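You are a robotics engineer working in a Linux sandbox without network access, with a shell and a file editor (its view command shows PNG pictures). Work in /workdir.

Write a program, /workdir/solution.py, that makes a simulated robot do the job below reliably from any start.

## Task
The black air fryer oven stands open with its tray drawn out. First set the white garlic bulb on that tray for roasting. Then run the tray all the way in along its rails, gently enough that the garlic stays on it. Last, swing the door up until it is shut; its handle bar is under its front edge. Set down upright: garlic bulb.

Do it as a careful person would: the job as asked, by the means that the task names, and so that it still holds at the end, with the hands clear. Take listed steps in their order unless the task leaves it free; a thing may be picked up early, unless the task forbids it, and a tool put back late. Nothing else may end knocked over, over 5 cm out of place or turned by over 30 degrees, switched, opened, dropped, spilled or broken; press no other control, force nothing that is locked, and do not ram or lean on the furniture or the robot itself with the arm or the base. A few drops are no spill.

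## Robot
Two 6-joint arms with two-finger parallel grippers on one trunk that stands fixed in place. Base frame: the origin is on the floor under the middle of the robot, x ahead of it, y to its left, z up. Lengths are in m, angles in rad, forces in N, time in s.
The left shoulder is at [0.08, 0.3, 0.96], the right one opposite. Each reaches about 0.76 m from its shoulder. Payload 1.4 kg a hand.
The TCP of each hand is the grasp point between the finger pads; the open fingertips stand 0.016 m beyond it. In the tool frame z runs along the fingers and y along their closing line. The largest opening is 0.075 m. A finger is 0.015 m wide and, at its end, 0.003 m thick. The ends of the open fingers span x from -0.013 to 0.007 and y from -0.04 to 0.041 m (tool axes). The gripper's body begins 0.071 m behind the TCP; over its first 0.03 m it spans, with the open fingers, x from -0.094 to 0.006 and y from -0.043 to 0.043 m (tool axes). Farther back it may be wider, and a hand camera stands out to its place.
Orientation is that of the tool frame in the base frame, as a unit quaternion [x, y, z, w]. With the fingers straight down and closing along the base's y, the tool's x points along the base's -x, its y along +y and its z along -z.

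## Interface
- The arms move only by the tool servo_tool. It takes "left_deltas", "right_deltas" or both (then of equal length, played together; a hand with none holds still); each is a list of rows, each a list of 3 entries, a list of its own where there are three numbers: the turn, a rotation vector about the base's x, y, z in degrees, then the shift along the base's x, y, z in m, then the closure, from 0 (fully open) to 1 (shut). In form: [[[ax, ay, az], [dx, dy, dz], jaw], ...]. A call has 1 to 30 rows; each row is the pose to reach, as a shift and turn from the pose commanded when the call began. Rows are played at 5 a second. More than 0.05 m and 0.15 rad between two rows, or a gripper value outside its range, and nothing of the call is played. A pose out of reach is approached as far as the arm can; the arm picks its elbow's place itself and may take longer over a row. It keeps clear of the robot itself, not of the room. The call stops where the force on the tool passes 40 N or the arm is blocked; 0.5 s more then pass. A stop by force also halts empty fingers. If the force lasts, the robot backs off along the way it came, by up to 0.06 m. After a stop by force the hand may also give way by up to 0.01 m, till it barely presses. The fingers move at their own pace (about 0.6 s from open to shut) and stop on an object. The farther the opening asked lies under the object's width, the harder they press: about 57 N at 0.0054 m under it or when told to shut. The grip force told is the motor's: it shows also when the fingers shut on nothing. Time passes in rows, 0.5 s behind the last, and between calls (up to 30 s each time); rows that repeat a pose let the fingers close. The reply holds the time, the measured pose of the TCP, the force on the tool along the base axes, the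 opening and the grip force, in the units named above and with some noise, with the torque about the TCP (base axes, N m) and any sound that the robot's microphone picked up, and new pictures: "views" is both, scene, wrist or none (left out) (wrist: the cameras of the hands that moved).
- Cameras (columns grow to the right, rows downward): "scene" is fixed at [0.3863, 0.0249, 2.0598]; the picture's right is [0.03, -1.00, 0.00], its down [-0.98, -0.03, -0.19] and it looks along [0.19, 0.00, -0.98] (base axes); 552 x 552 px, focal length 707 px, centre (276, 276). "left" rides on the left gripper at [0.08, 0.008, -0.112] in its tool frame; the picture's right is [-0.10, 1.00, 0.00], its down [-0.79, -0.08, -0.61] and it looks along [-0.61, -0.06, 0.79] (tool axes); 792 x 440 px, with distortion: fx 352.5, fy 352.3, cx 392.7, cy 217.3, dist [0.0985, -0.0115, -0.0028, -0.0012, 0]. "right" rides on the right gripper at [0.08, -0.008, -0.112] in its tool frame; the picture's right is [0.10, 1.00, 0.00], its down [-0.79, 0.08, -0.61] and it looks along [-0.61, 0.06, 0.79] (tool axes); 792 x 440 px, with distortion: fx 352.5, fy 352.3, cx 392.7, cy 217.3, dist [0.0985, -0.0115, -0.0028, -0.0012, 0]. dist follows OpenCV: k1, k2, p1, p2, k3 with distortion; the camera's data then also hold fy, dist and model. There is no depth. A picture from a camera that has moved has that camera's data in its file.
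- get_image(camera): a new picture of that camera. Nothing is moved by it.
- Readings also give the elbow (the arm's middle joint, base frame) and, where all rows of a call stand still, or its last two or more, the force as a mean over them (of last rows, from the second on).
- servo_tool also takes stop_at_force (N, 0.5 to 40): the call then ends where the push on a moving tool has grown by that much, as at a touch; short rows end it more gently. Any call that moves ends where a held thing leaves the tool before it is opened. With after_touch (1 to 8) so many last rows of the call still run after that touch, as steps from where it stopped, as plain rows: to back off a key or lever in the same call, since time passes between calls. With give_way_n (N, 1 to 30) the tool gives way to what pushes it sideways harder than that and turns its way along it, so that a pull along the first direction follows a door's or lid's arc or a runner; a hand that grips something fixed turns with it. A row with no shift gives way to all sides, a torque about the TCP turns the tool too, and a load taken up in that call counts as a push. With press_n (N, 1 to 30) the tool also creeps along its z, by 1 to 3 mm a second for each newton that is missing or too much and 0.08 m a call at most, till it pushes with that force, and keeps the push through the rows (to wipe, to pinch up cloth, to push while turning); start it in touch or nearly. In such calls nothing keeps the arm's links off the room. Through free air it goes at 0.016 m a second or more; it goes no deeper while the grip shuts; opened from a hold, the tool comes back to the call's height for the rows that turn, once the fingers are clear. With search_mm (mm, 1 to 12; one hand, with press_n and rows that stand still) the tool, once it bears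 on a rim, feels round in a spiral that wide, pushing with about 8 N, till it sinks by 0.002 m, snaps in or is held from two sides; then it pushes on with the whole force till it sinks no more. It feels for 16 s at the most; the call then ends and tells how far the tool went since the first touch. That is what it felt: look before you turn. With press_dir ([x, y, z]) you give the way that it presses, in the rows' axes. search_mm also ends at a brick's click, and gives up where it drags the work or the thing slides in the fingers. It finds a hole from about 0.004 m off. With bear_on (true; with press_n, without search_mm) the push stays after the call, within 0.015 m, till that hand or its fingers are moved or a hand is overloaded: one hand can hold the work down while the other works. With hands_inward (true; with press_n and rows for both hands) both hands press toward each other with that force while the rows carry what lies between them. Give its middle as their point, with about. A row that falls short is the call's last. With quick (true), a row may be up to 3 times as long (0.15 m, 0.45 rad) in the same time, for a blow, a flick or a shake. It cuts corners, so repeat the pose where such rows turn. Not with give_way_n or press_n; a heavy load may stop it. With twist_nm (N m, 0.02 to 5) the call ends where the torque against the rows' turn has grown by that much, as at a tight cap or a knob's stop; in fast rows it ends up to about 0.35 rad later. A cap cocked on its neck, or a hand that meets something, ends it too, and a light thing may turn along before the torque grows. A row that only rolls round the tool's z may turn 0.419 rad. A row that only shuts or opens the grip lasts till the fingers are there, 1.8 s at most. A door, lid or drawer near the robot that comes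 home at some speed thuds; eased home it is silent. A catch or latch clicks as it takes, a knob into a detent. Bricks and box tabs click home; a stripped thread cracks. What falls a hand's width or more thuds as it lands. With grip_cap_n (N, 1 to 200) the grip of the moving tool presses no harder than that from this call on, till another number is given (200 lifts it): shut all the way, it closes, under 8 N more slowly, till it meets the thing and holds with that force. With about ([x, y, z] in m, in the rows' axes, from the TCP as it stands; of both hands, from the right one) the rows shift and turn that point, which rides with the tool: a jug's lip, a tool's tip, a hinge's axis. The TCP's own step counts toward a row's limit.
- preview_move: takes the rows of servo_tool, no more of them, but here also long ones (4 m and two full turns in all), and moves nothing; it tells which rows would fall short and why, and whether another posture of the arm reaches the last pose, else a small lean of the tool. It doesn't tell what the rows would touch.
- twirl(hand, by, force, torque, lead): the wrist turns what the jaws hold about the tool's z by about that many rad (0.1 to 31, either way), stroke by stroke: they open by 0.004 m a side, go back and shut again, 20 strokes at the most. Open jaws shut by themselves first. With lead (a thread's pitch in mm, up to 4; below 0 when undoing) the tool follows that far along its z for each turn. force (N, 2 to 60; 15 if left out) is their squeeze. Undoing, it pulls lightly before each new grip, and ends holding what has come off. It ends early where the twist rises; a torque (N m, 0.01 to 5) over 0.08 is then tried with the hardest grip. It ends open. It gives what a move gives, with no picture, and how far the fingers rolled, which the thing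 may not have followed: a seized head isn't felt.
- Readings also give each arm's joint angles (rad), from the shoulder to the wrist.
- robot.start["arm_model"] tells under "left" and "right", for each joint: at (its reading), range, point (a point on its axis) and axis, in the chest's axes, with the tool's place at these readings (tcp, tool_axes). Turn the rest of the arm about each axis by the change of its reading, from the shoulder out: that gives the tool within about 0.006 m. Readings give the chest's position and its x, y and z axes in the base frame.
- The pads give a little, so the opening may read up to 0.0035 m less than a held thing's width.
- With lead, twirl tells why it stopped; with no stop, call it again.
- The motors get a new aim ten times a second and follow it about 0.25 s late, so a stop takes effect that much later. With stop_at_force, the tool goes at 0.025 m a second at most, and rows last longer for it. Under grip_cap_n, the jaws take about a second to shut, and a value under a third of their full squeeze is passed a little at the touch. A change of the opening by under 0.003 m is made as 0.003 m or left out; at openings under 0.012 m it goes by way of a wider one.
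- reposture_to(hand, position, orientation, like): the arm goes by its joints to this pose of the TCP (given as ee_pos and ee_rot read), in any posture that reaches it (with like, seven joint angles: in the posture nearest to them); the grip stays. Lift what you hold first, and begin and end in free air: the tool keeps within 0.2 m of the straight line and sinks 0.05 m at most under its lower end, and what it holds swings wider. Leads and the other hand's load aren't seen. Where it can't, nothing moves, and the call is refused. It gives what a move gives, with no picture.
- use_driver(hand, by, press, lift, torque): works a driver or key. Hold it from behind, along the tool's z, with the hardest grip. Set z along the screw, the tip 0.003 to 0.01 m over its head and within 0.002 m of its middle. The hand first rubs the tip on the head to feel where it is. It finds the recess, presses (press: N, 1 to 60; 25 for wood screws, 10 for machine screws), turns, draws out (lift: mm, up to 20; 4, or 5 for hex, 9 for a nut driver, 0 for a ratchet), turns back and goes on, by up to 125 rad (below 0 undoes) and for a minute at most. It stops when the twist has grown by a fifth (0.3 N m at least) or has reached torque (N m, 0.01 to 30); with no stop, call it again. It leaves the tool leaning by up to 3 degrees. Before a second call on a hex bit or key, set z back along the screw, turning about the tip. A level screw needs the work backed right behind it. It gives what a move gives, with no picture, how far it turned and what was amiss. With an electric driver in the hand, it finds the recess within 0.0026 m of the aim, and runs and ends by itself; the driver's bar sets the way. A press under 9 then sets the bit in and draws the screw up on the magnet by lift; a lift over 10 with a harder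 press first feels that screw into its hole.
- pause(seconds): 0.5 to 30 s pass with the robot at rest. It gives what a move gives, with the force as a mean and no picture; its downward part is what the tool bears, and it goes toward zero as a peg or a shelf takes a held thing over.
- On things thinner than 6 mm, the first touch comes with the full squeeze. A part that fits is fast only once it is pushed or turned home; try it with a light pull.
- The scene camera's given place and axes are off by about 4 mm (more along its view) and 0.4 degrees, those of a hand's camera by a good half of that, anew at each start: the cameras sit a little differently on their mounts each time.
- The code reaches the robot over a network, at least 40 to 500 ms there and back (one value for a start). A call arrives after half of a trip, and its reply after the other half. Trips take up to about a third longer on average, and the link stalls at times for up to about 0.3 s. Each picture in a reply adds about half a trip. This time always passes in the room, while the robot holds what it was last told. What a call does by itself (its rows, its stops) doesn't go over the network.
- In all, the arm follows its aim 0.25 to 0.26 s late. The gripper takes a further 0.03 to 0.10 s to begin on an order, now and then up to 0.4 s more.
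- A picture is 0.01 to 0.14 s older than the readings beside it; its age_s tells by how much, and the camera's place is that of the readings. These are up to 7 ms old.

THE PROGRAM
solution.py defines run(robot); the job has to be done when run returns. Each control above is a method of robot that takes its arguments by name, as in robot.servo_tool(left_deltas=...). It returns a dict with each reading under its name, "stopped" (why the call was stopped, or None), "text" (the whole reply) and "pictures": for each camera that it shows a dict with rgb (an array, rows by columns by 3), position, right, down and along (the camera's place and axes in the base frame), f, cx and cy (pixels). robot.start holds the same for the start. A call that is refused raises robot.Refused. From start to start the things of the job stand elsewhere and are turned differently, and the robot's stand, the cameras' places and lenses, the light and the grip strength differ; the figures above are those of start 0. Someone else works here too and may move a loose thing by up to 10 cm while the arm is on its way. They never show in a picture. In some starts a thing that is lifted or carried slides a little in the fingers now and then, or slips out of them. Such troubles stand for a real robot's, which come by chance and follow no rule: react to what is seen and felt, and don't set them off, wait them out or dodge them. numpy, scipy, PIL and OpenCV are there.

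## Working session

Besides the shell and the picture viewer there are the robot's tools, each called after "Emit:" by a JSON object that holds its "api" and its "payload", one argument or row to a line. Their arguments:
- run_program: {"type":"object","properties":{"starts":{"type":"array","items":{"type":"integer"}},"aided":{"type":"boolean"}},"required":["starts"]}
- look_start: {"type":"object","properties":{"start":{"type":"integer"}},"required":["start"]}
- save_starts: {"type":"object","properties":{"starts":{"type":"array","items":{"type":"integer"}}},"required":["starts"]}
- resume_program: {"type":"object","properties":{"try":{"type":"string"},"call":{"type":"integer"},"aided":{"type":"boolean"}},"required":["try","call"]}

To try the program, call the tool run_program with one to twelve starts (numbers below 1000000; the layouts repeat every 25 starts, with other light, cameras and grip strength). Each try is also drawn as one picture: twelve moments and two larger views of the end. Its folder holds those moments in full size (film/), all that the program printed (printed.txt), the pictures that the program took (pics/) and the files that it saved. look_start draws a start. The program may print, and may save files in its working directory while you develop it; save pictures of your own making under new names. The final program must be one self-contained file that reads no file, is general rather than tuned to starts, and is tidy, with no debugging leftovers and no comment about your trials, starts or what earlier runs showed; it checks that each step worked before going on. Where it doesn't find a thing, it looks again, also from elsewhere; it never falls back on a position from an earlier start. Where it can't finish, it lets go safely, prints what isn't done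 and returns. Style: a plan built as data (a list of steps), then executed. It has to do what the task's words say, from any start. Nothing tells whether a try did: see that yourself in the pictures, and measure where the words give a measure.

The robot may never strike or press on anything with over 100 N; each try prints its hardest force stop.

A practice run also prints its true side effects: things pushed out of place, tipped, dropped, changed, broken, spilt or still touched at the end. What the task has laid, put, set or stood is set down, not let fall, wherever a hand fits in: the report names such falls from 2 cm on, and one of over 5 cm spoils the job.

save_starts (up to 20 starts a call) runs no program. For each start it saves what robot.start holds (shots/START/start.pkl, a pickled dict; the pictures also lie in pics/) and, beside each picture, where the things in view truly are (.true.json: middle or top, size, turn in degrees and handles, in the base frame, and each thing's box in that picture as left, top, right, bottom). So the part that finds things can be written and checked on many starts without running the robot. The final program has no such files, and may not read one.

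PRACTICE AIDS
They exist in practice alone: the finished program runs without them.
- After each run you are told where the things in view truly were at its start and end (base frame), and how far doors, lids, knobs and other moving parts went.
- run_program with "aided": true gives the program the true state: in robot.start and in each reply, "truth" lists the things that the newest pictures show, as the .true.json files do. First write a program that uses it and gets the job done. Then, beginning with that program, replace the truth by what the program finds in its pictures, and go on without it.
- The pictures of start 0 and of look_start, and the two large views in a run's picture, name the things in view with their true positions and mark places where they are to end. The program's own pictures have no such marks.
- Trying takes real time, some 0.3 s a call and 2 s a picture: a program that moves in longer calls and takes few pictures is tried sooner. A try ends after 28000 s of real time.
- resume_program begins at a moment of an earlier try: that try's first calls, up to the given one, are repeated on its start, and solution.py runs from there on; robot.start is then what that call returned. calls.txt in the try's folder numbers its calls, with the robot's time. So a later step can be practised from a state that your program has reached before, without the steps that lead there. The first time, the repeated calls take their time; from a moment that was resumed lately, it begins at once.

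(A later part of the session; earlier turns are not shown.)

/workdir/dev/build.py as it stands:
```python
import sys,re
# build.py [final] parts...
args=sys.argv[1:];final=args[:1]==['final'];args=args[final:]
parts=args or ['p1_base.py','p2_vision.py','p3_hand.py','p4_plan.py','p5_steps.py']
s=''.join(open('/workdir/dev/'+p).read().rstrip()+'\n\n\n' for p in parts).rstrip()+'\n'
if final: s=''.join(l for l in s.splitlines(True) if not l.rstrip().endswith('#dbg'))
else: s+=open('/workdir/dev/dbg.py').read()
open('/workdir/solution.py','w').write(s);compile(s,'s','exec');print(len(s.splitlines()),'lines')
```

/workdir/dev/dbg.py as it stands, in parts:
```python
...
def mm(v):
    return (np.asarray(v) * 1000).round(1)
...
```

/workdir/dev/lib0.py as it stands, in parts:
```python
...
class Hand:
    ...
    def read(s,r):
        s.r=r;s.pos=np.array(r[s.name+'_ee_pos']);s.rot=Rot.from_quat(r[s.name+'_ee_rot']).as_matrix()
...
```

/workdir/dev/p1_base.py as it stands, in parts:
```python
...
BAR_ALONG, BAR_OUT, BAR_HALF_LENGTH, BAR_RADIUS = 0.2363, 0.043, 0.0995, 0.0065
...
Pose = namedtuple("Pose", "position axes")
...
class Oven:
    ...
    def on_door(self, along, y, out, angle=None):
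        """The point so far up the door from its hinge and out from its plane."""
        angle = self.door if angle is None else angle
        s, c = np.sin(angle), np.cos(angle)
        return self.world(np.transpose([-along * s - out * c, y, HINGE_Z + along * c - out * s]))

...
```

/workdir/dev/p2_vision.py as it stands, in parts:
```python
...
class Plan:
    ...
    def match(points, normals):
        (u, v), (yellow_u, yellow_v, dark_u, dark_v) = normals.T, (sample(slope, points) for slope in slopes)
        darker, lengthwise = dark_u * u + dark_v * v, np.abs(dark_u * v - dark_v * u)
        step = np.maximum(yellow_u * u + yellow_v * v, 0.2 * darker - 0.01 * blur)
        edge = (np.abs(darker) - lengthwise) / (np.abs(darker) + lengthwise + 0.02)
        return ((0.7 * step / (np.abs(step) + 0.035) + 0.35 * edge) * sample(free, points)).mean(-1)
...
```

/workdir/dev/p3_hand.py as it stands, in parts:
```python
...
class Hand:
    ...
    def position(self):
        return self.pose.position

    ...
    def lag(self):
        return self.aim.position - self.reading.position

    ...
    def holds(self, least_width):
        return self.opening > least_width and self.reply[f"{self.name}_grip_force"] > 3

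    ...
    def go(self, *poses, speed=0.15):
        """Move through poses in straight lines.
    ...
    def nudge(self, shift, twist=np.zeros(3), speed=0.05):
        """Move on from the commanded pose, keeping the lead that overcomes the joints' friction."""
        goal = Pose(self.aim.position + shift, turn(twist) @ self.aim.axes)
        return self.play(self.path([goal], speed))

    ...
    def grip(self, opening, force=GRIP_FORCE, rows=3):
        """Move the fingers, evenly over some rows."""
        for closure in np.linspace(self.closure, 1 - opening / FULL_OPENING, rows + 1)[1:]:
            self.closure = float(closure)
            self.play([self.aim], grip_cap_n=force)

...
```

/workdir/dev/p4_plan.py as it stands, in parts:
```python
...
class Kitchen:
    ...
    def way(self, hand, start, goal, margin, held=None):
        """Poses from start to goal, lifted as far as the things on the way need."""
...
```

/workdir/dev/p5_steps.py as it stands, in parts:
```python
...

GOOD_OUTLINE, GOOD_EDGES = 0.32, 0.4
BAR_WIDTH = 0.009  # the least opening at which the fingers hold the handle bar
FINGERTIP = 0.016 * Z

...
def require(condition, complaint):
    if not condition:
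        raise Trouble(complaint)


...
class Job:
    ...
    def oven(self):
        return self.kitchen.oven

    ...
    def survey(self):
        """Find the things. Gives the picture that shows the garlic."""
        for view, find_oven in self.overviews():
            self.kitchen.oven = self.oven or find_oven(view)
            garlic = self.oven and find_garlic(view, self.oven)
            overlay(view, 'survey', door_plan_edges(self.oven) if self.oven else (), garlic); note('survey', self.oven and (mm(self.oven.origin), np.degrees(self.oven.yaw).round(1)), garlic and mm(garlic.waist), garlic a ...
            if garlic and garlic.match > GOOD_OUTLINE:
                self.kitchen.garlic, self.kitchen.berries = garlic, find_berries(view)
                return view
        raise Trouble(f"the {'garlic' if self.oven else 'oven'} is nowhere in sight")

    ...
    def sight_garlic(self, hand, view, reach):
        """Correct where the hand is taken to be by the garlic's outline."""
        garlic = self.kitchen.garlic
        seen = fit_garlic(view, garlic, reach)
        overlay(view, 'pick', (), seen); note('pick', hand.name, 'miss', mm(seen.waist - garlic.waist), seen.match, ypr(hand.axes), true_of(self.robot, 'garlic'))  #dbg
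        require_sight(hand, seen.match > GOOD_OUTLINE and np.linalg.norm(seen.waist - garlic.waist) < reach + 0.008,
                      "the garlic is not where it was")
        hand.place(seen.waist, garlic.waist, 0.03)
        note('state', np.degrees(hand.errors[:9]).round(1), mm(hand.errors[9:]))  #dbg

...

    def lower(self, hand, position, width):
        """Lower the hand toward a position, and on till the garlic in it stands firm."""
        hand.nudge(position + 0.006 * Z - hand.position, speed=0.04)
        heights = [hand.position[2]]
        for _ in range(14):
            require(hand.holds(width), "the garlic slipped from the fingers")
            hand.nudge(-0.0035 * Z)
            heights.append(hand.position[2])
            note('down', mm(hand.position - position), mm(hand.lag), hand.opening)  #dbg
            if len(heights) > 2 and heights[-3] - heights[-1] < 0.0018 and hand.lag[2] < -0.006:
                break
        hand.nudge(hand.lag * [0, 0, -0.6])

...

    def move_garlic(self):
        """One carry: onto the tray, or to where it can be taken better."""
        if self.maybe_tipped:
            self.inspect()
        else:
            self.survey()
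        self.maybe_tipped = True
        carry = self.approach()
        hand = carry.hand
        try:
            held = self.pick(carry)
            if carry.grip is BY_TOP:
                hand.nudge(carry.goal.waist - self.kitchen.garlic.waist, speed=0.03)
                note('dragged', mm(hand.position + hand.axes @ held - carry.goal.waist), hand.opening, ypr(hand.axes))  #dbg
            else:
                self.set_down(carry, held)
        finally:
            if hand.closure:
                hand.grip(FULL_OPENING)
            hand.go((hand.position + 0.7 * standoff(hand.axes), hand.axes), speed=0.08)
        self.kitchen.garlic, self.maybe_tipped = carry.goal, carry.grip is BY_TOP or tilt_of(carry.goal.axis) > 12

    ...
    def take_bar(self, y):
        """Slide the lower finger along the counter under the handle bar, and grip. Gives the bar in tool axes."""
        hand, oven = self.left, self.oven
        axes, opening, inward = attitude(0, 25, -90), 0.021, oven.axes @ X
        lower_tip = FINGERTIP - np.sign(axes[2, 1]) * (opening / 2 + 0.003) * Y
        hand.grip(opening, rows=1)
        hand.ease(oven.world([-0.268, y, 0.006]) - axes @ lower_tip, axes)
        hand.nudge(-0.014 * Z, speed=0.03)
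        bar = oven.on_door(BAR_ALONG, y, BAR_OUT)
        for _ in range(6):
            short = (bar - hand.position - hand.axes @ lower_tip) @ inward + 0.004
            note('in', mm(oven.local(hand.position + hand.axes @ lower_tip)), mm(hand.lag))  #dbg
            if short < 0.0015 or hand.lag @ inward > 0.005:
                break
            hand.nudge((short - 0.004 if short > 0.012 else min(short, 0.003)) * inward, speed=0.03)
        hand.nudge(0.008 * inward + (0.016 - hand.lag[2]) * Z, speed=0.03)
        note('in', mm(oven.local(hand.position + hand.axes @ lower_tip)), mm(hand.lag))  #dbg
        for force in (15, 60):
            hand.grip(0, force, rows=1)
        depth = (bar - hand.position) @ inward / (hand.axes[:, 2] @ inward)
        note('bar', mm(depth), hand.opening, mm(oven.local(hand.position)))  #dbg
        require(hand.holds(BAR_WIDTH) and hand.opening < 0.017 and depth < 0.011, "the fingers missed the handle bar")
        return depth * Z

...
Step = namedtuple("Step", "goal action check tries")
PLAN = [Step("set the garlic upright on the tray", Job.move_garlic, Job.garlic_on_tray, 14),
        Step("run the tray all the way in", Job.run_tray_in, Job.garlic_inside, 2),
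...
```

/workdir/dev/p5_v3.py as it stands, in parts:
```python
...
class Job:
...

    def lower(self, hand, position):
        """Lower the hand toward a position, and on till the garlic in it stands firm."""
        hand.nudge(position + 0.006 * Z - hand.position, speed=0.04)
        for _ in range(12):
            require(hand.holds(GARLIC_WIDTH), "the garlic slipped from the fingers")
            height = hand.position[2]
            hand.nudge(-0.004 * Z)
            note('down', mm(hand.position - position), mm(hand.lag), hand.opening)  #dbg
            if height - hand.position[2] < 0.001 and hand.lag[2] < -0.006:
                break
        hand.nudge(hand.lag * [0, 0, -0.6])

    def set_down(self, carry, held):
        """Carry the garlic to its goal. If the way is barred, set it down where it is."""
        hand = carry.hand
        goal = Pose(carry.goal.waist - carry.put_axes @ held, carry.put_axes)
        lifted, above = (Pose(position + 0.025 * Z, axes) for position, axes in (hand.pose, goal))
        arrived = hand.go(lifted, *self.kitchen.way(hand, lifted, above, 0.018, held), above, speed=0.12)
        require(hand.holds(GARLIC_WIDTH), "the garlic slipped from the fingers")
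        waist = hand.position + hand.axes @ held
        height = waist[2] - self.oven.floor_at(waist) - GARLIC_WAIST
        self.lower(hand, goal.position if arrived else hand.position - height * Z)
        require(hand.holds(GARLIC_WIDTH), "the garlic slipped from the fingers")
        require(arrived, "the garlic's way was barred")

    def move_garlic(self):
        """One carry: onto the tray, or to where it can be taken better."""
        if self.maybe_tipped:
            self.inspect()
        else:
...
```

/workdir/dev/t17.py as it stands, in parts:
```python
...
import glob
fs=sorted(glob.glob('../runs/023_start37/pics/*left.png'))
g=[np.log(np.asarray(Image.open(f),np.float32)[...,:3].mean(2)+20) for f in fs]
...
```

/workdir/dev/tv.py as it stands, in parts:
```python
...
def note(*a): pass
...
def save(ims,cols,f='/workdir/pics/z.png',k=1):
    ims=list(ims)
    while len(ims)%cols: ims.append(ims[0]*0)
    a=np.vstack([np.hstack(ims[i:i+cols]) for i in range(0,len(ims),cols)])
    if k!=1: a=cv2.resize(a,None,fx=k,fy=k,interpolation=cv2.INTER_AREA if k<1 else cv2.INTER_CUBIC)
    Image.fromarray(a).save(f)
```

```bash
cd /workdir/dev; python3 - <<'E'
s=open('p5_steps.py').read()
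a=s.index('    def lower(self');b=s.index('    def move_garlic')
s=s[:a]+'''    def lower(self, hand, position):
        """Lower the hand toward a position, and on till the garlic in it stands firm."""
        hand.nudge(position + 0.012 * Z - hand.position, speed=0.04)
        heights = [hand.position[2]]
        for _ in range(14):
            require(hand.holds(STEM_WIDTH), "the garlic slipped from the fingers")
            hand.nudge(-0.0035 * Z)
            heights.append(hand.position[2])
            note('down', mm(hand.position - position), mm(hand.lag), hand.opening)  #dbg
            if len(heights) > 2 and heights[-3] - heights[-1] < 0.0018 and hand.lag[2] < -0.006:
                break
        hand.nudge(hand.lag * [0, 0, -0.6])

    def set_down(self, carry, held):
        """Carry the garlic to its goal; take it back if it slides in the fingers or the way is barred twice."""
        hand, start = carry.hand, carry.hand.pose
        end = goal = Pose(carry.goal.waist - carry.put_axes @ held, carry.put_axes)
        here = Pose(start.position + 0.025 * Z, start.axes)
        for stops in range(4):
            above = Pose(end.position + 0.025 * Z, end.axes)
            arrived = hand.go(here, *self.kitchen.way(hand, here, above, 0.028, held), above, speed=0.12)
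            require(hand.holds(STEM_WIDTH), "the garlic slipped from the fingers")
            if arrived:
                break
            here, end = hand.pose, goal if stops == 0 and hand.holds(carry.grip.width) else start
        self.lower(hand, end.position)
        require(end is goal and hand.holds(carry.grip.width), "the garlic did not get to its place")

'''+s[b:]
s=s.replace('''GOOD_OUTLINE, GOOD_EDGES = 0.32, 0.4
BAR_WIDTH = 0.009  # the least opening at which the fingers hold the handle bar
''','''SURE_OUTLINE, GOOD_OUTLINE, GOOD_EDGES = 0.45, 0.31, 0.4
BAR_WIDTH, STEM_WIDTH = 0.009, 0.003  # the least openings at which the fingers hold the handle bar and the garlic
''')
s=s.replace("if garlic and garlic.match > GOOD_OUTLINE:","if garlic and garlic.match > SURE_OUTLINE:")
s=s.replace('''        """Correct where the hand is taken to be by the garlic's outline."""''','''        """Correct where the hand is taken to be by the garlic's outline. A wider search needs a better match."""''')
s=s.replace("seen.match > GOOD_OUTLINE and np.linalg.norm(seen.waist - garlic.waist) < reach + 0.008,","seen.match > 0.2 + 4 * reach and np.linalg.norm(seen.waist - garlic.waist) < reach + 0.008,")
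s=s.replace('''        bar = oven.on_door(BAR_ALONG, y, BAR_OUT)
        for _ in range(6):
            short = (bar - hand.position - hand.axes @ lower_tip) @ inward + 0.004
''','''        bar, short = oven.on_door(BAR_ALONG, y, BAR_OUT), np.inf
        for _ in range(6):
            before, short = short, (bar - hand.position - hand.axes @ lower_tip) @ inward + 0.004
''')
s=s.replace("if short < 0.0015 or hand.lag @ inward > 0.005:","if short < (0.004 if before - short < 0.0012 else 0.0015) or hand.lag @ inward > 0.005:")
s=s.replace("Job.garlic_on_tray, 14)","Job.garlic_on_tray, 24)")
open('p5_steps.py','w').write(s)
E
python3 build.py
```

```text
1406 lines
```

Emit:
{"api": "run_program", "payload": {
  "starts": [50,51,52,53,54,55]
}}

```text
start 50: the program ran to its end; ended at 199 s after 114 calls; force stops 0; side effects: none; picture: runs/030_start50/film.png
truly, at the start (base frame, m): garlic bulb middle [0.638, -0.131, 0.943], turned 160.0 degrees; air fryer oven tray top [0.745, 0.17, 0.993], turned -90.0 degrees; air fryer oven tray middle [0.745, 0.17, 0.993], slid to 0.17 (shut 0.0, open 0.17); air fryer oven door middle [0.642, 0.17, 0.948], turned to 81.8 degrees (shut 0.0, open 88.0); fruit tartlet middle [0.53, 0.4, 0.933]; hulled strawberry middle [0.625, -0.208, 0.932], turned -180.0 degrees; snack tray middle [0.585, 0.43, 0.925], turned -176.0 degrees; fruit tartlet middle [0.55, 0.5, 0.933]; fruit tartlet middle [0.6, 0.43, 0.933]; fruit tartlet middle [0.63, 0.351, 0.932]; fruit tartlet middle [0.63, 0.51, 0.933]; can drawer middle [0.744, -0.11, 0.746], slid to 0.0 (shut 0.0, open 0.432)
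truly, at the end (base frame, m): air fryer oven door middle [0.769, 0.17, 1.066], turned to 0.0 degrees (shut 0.0, open 88.0); fruit tartlet middle [0.53, 0.4, 0.933]; snack tray middle [0.585, 0.43, 0.925], turned -176.0 degrees; hulled strawberry middle [0.625, -0.208, 0.932], turned -180.0 degrees; fruit tartlet middle [0.6, 0.43, 0.933]; fruit tartlet middle [0.63, 0.35, 0.933]; fruit tartlet middle [0.55, 0.5, 0.933]; fruit tartlet middle [0.63, 0.51, 0.933]
truly, parts that move: air fryer oven tray slides from 0 (shut) to 170 (open) mm: 170 at the start, -0 to 170 on the way, 0 at the end; air fryer oven door turns from 0 (shut) to 88 (open) degrees: 81.8 at the start, -0 to 81.9 on the way, 0 at the end; can drawer slides from 0 (shut) to 432 (open) mm: 0 at the start, 0 to 0 on the way, 0 at the end; air fryer oven dial turns from 0 (shut) to 270 (open) degrees: 0 at the start, 0 to 0 on the way, 0 at the end; utensil top drawer slides from 0 (shut) to 432 (open) mm: 0 at the start, 0 to 0 on the way, 0 at the end
Done.

start 51: the program ran to its end; ended at 295 s after 130 calls; force stops 0; side effects: none; picture: runs/030_start51/film.png
truly, at the start (base frame, m): garlic bulb middle [0.649, -0.245, 0.943], turned 6.0 degrees; air fryer oven tray top [0.745, 0.17, 0.993], turned -90.0 degrees; air fryer oven tray middle [0.745, 0.17, 0.993], slid to 0.17 (shut 0.0, open 0.17); air fryer oven door middle [0.642, 0.17, 0.948], turned to 81.8 degrees (shut 0.0, open 88.0); hulled strawberry middle [0.552, -0.28, 0.932], turned -180.0 degrees; fruit tartlet middle [0.53, 0.4, 0.933]; snack tray middle [0.585, 0.43, 0.925], turned -176.0 degrees; fruit tartlet middle [0.6, 0.43, 0.933]; fruit tartlet middle [0.63, 0.351, 0.932]; can drawer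 middle [0.744, -0.11, 0.746], slid to 0.0 (shut 0.0, open 0.432)
truly, at the end (base frame, m): air fryer oven door middle [0.769, 0.17, 1.066], turned to 0.0 degrees (shut 0.0, open 88.0); hulled strawberry middle [0.552, -0.28, 0.932], turned -180.0 degrees; fruit tartlet middle [0.53, 0.4, 0.933]; snack tray middle [0.585, 0.43, 0.925], turned -176.0 degrees; fruit tartlet middle [0.63, 0.35, 0.933]; fruit tartlet middle [0.6, 0.43, 0.933]
truly, parts that move: air fryer oven tray slides from 0 (shut) to 170 (open) mm: 170 at the start, -0 to 170 on the way, 0 at the end; air fryer oven door turns from 0 (shut) to 88 (open) degrees: 81.8 at the start, -0 to 81.9 on the way, 0 at the end; can drawer slides from 0 (shut) to 432 (open) mm: 0 at the start, 0 to 0 on the way, 0 at the end; air fryer oven dial turns from 0 (shut) to 270 (open) degrees: 0 at the start, 0 to 0 on the way, 0 at the end; utensil top drawer slides from 0 (shut) to 432 (open) mm: 0 at the start, 0 to 0 on the way, 0 at the end
Trying to set the garlic upright on the tray: the garlic is not where it was.
Done.

start 52: the program ran to its end; ended at 270 s after 130 calls; force stops 0; side effects: none; picture: runs/030_start52/film.png
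truly, at the start (base frame, m): garlic bulb middle [0.594, -0.178, 0.943], turned 79.0 degrees; air fryer oven tray top [0.745, 0.12, 0.993], turned -90.0 degrees; air fryer oven tray middle [0.745, 0.12, 0.993], slid to 0.17 (shut 0.0, open 0.17); air fryer oven door middle [0.642, 0.12, 0.948], turned to 81.8 degrees (shut 0.0, open 88.0); fruit tartlet middle [0.53, 0.35, 0.933]; fruit tartlet middle [0.55, 0.45, 0.933]; snack tray middle [0.585, 0.38, 0.925], turned -176.0 degrees; fruit tartlet middle [0.6, 0.38, 0.933]; fruit tartlet middle [0.63, 0.301, 0.932]; hulled strawberry middle [0.74, -0.33, 0.932], turned -180.0 degrees; fruit tartlet middle [0.63, 0.46, 0.933]; can drawer middle [0.744, -0.16, 0.746], slid to 0.0 (shut 0.0, open 0.432)
truly, at the end (base frame, m): air fryer oven door middle [0.769, 0.12, 1.066], turned to 0.0 degrees (shut 0.0, open 88.0); fruit tartlet middle [0.53, 0.35, 0.933]; snack tray middle [0.585, 0.38, 0.925], turned -176.0 degrees; fruit tartlet middle [0.55, 0.45, 0.933]; fruit tartlet middle [0.6, 0.38, 0.933]; fruit tartlet middle [0.63, 0.3, 0.933]; fruit tartlet middle [0.63, 0.46, 0.933]; hulled strawberry middle [0.74, -0.33, 0.932], turned -180.0 degrees
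truly, parts that move: air fryer oven tray slides from 0 (shut) to 170 (open) mm: 170 at the start, -0 to 170 on the way, 0 at the end; air fryer oven door turns from 0 (shut) to 88 (open) degrees: 81.8 at the start, -0 to 81.9 on the way, 0 at the end; can drawer slides from 0 (shut) to 432 (open) mm: 0 at the start, 0 to 0 on the way, 0 at the end; air fryer oven dial turns from 0 (shut) to 270 (open) degrees: 0 at the start, 0 to 0 on the way, 0 at the end; utensil top drawer slides from 0 (shut) to 432 (open) mm: 0 at the start, 0 to 0 on the way, 0 at the end
Trying to set the garlic upright on the tray: the garlic is not where it was.
Done.

start 53: the program ran to its end; ended at 223 s after 123 calls; force stops 0; side effects: none; picture: runs/030_start53/film.png
truly, at the start (base frame, m): garlic bulb middle [0.654, -0.121, 0.943], turned -79.0 degrees; air fryer oven tray top [0.745, 0.12, 0.993], turned -90.0 degrees; air fryer oven tray middle [0.745, 0.12, 0.993], slid to 0.17 (shut 0.0, open 0.17); air fryer oven door middle [0.642, 0.12, 0.948], turned to 81.8 degrees (shut 0.0, open 88.0); fruit tartlet middle [0.53, 0.35, 0.933]; fruit tartlet middle [0.55, 0.45, 0.933]; snack tray middle [0.585, 0.38, 0.925], turned -176.0 degrees; fruit tartlet middle [0.6, 0.38, 0.933]; fruit tartlet middle [0.63, 0.301, 0.932]; hulled strawberry middle [0.728, -0.33, 0.932], turned -180.0 degrees; fruit tartlet middle [0.63, 0.46, 0.933]; can drawer middle [0.744, -0.16, 0.746], slid to 0.0 (shut 0.0, open 0.432)
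truly, at the end (base frame, m): air fryer oven door middle [0.769, 0.12, 1.066], turned to 0.0 degrees (shut 0.0, open 88.0); fruit tartlet middle [0.53, 0.35, 0.933]; fruit tartlet middle [0.55, 0.45, 0.933]; snack tray middle [0.585, 0.38, 0.925], turned -176.0 degrees; fruit tartlet middle [0.6, 0.38, 0.933]; fruit tartlet middle [0.63, 0.3, 0.933]; fruit tartlet middle [0.63, 0.46, 0.933]; hulled strawberry middle [0.728, -0.33, 0.932], turned -180.0 degrees
truly, parts that move: air fryer oven tray slides from 0 (shut) to 170 (open) mm: 170 at the start, -0 to 170 on the way, 0 at the end; air fryer oven door turns from 0 (shut) to 88 (open) degrees: 81.8 at the start, -0 to 81.9 on the way, 0 at the end; can drawer slides from 0 (shut) to 432 (open) mm: 0 at the start, 0 to 0 on the way, 0 at the end; air fryer oven dial turns from 0 (shut) to 270 (open) degrees: 0 at the start, 0 to 0 on the way, 0 at the end; utensil top drawer slides from 0 (shut) to 432 (open) mm: 0 at the start, 0 to 0 on the way, 0 at the end
Done.

start 54: the program ran to its end; ended at 174 s after 89 calls; force stops 0; side effects: none; picture: runs/030_start54/film.png
truly, at the start (base frame, m): garlic bulb middle [0.578, -0.167, 0.943], turned 118.0 degrees; air fryer oven tray top [0.745, 0.17, 0.993], turned -90.0 degrees; air fryer oven tray middle [0.745, 0.17, 0.993], slid to 0.17 (shut 0.0, open 0.17); air fryer oven door middle [0.642, 0.17, 0.948], turned to 81.8 degrees (shut 0.0, open 88.0); fruit tartlet middle [0.53, 0.4, 0.933]; snack tray middle [0.585, 0.43, 0.925], turned -176.0 degrees; hulled strawberry middle [0.708, -0.28, 0.932], turned -180.0 degrees; fruit tartlet middle [0.6, 0.43, 0.933]; fruit tartlet middle [0.63, 0.351, 0.932]; can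 drawer middle [0.744, -0.11, 0.746], slid to 0.0 (shut 0.0, open 0.432)
truly, at the end (base frame, m): air fryer oven door middle [0.769, 0.17, 1.066], turned to 0.0 degrees (shut 0.0, open 88.0); fruit tartlet middle [0.53, 0.4, 0.933]; snack tray middle [0.585, 0.43, 0.925], turned -176.0 degrees; fruit tartlet middle [0.63, 0.35, 0.933]; fruit tartlet middle [0.6, 0.43, 0.933]; hulled strawberry middle [0.708, -0.28, 0.932], turned -180.0 degrees
truly, parts that move: air fryer oven tray slides from 0 (shut) to 170 (open) mm: 170 at the start, -0 to 170 on the way, 0.2 at the end; air fryer oven door turns from 0 (shut) to 88 (open) degrees: 81.8 at the start, -0 to 81.9 on the way, 0 at the end; can drawer slides from 0 (shut) to 432 (open) mm: 0 at the start, 0 to 0 on the way, 0 at the end; air fryer oven dial turns from 0 (shut) to 270 (open) degrees: 0 at the start, 0 to 0 on the way, 0 at the end; utensil top drawer slides from 0 (shut) to 432 (open) mm: 0 at the start, 0 to 0 on the way, 0 at the end
Done.

start 55: the program ran to its end; ended at 207 s after 116 calls; force stops 0; side effects: none; picture: runs/030_start55/film.png
truly, at the start (base frame, m): garlic bulb middle [0.69, -0.201, 0.943], turned 157.0 degrees; air fryer oven tray top [0.745, 0.17, 0.993], turned -90.0 degrees; air fryer oven tray middle [0.745, 0.17, 0.993], slid to 0.17 (shut 0.0, open 0.17); air fryer oven door middle [0.642, 0.17, 0.948], turned to 81.8 degrees (shut 0.0, open 88.0); hulled strawberry middle [0.625, -0.319, 0.932], turned -180.0 degrees; fruit tartlet middle [0.53, 0.4, 0.933]; snack tray middle [0.585, 0.43, 0.925], turned -176.0 degrees; fruit tartlet middle [0.6, 0.43, 0.933]; fruit tartlet middle [0.63, 0.351, 0.932]; can drawer middle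 [0.744, -0.11, 0.746], slid to 0.0 (shut 0.0, open 0.432)
truly, at the end (base frame, m): air fryer oven door middle [0.769, 0.17, 1.066], turned to 0.0 degrees (shut 0.0, open 88.0); fruit tartlet middle [0.53, 0.4, 0.933]; snack tray middle [0.585, 0.43, 0.925], turned -176.0 degrees; hulled strawberry middle [0.625, -0.319, 0.932], turned -180.0 degrees; fruit tartlet middle [0.6, 0.43, 0.933]; fruit tartlet middle [0.63, 0.35, 0.933]
truly, parts that move: air fryer oven tray slides from 0 (shut) to 170 (open) mm: 170 at the start, -0 to 170 on the way, 0 at the end; air fryer oven door turns from 0 (shut) to 88 (open) degrees: 81.8 at the start, -0 to 81.9 on the way, 0 at the end; can drawer slides from 0 (shut) to 432 (open) mm: 0 at the start, 0 to 0 on the way, 0 at the end; air fryer oven dial turns from 0 (shut) to 270 (open) degrees: 0 at the start, 0 to 0 on the way, 0 at the end; utensil top drawer slides from 0 (shut) to 432 (open) mm: 0 at the start, 0 to 0 on the way, 0 at the end
Done.
```

View /workdir/runs/030_start51/film.png

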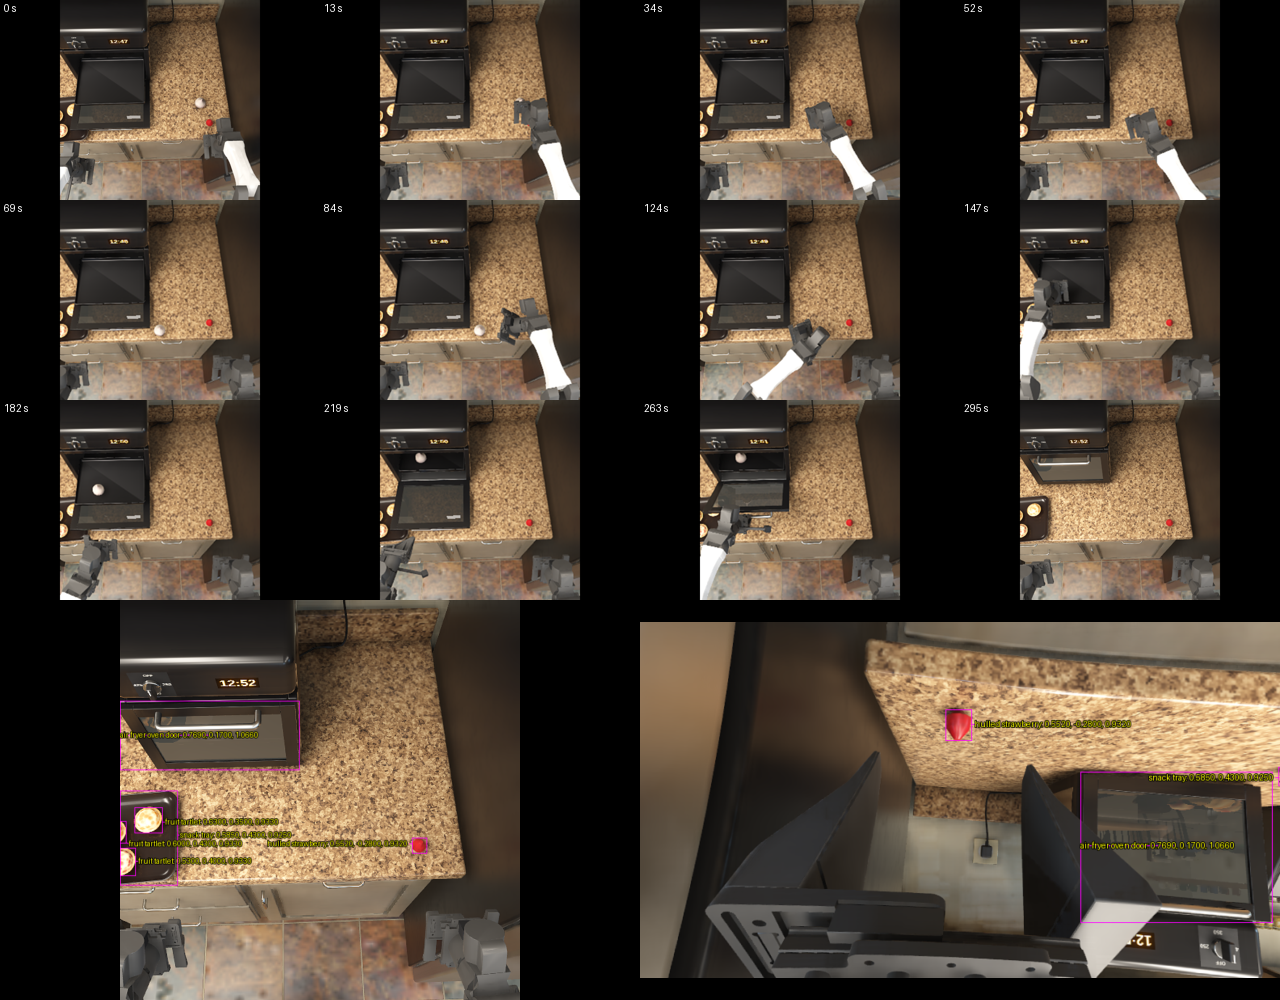

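```bash
cd /workdir/dev; cat > t28.py <<'E'
# last picture before the door is taken (tray in), and the last picture of all (door shut)
from tv import *
import glob,re
ims=[]
for d in sorted(sum((glob.glob(f'../runs/{a}*') for a in sys.argv[1:]),[])):
    P=sorted(glob.glob(d+'/pics/*left.png'),key=lambda f:int(f.split('/')[-1].split('_')[0]))
    ins=sorted(glob.glob(d+'/ov_*inside.jpg'))
    a=cv2.imread(ins[-1])[...,::-1] if ins else np.zeros((440,792,3),'uint8')
    b=(255*(cv2.imread(P[-1])[::-1,::-1,::-1]/255)**.6).astype('uint8')
    a=np.ascontiguousarray(cv2.resize(a[90:370,240:560],(400,350)));cv2.putText(a,d.split('/')[-1],(5,20),0,.6,(255,255,0),2)
    ims.append(np.hstack([a,cv2.resize(b,(630,350))]))
save(ims,2,k=.8)
E
python3 t28.py 030; for s in 50 51 52 53 54 55; do echo == $s; grep -E 'SWING|SETTLE|TROUBLE|inspect|inside|door' ../runs/030_start$s/notes.txt | grep -v '^    c' | cut -c1-150; done
```

```text
== 50
[61] inspect left [-44, 19] 0.0 0.0 0.582 []
[83] inside [13.7 -6.2 -2.8] 0.542 [] []
[113] door [1.6 0.  0. ] 0.739 []
== 51
[34] TROUBLE the garlic is not where it was
[42] inspect right [-26, 78] 0.0 0.0 0.431 []
[75] inspect left [-45, 26] 0.0 0.0 0.595 []
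[98] inside [ 6.4  1.9 -1.5] 0.535 [] []
[129] door [-1.9 -4.1 -1.5] 0.737 []
== 52
[38] TROUBLE the garlic is not where it was
[46] inspect right [-44, 35] 0.0 0.0 0.617 []
[77] inspect left [-44, 19] 0.0 0.0 0.539 []
[99] inside [ 8.8  0.6 -2.6] 0.564 [] []
[129] door [ 0.6  0.8 -1.5] 0.771 []
== 53
[68] inspect left [-44, 19] 0.0 0.0 0.57 []
[94] inside [ 5.4 -7.7  1.4] 0.563 [] []
[122] door [ 1.2  0.4 -2.5] 0.761 []
== 54
[36] inspect left [-39, 24] 0.0 0.0 0.578 []
[58] inside [22.5 -2.2 -3.5] 0.536 [] []
[88] door [-3.4 -5.6 -2.1] 0.76 []
== 55
[61] inspect left [-44, 19] 0.0 0.0 0.623 []
[85] inside [ 2.  -3.9 -1. ] 0.548 [] []
[115] door [ 1.9 -1.4 -1. ] 0.739 []
```

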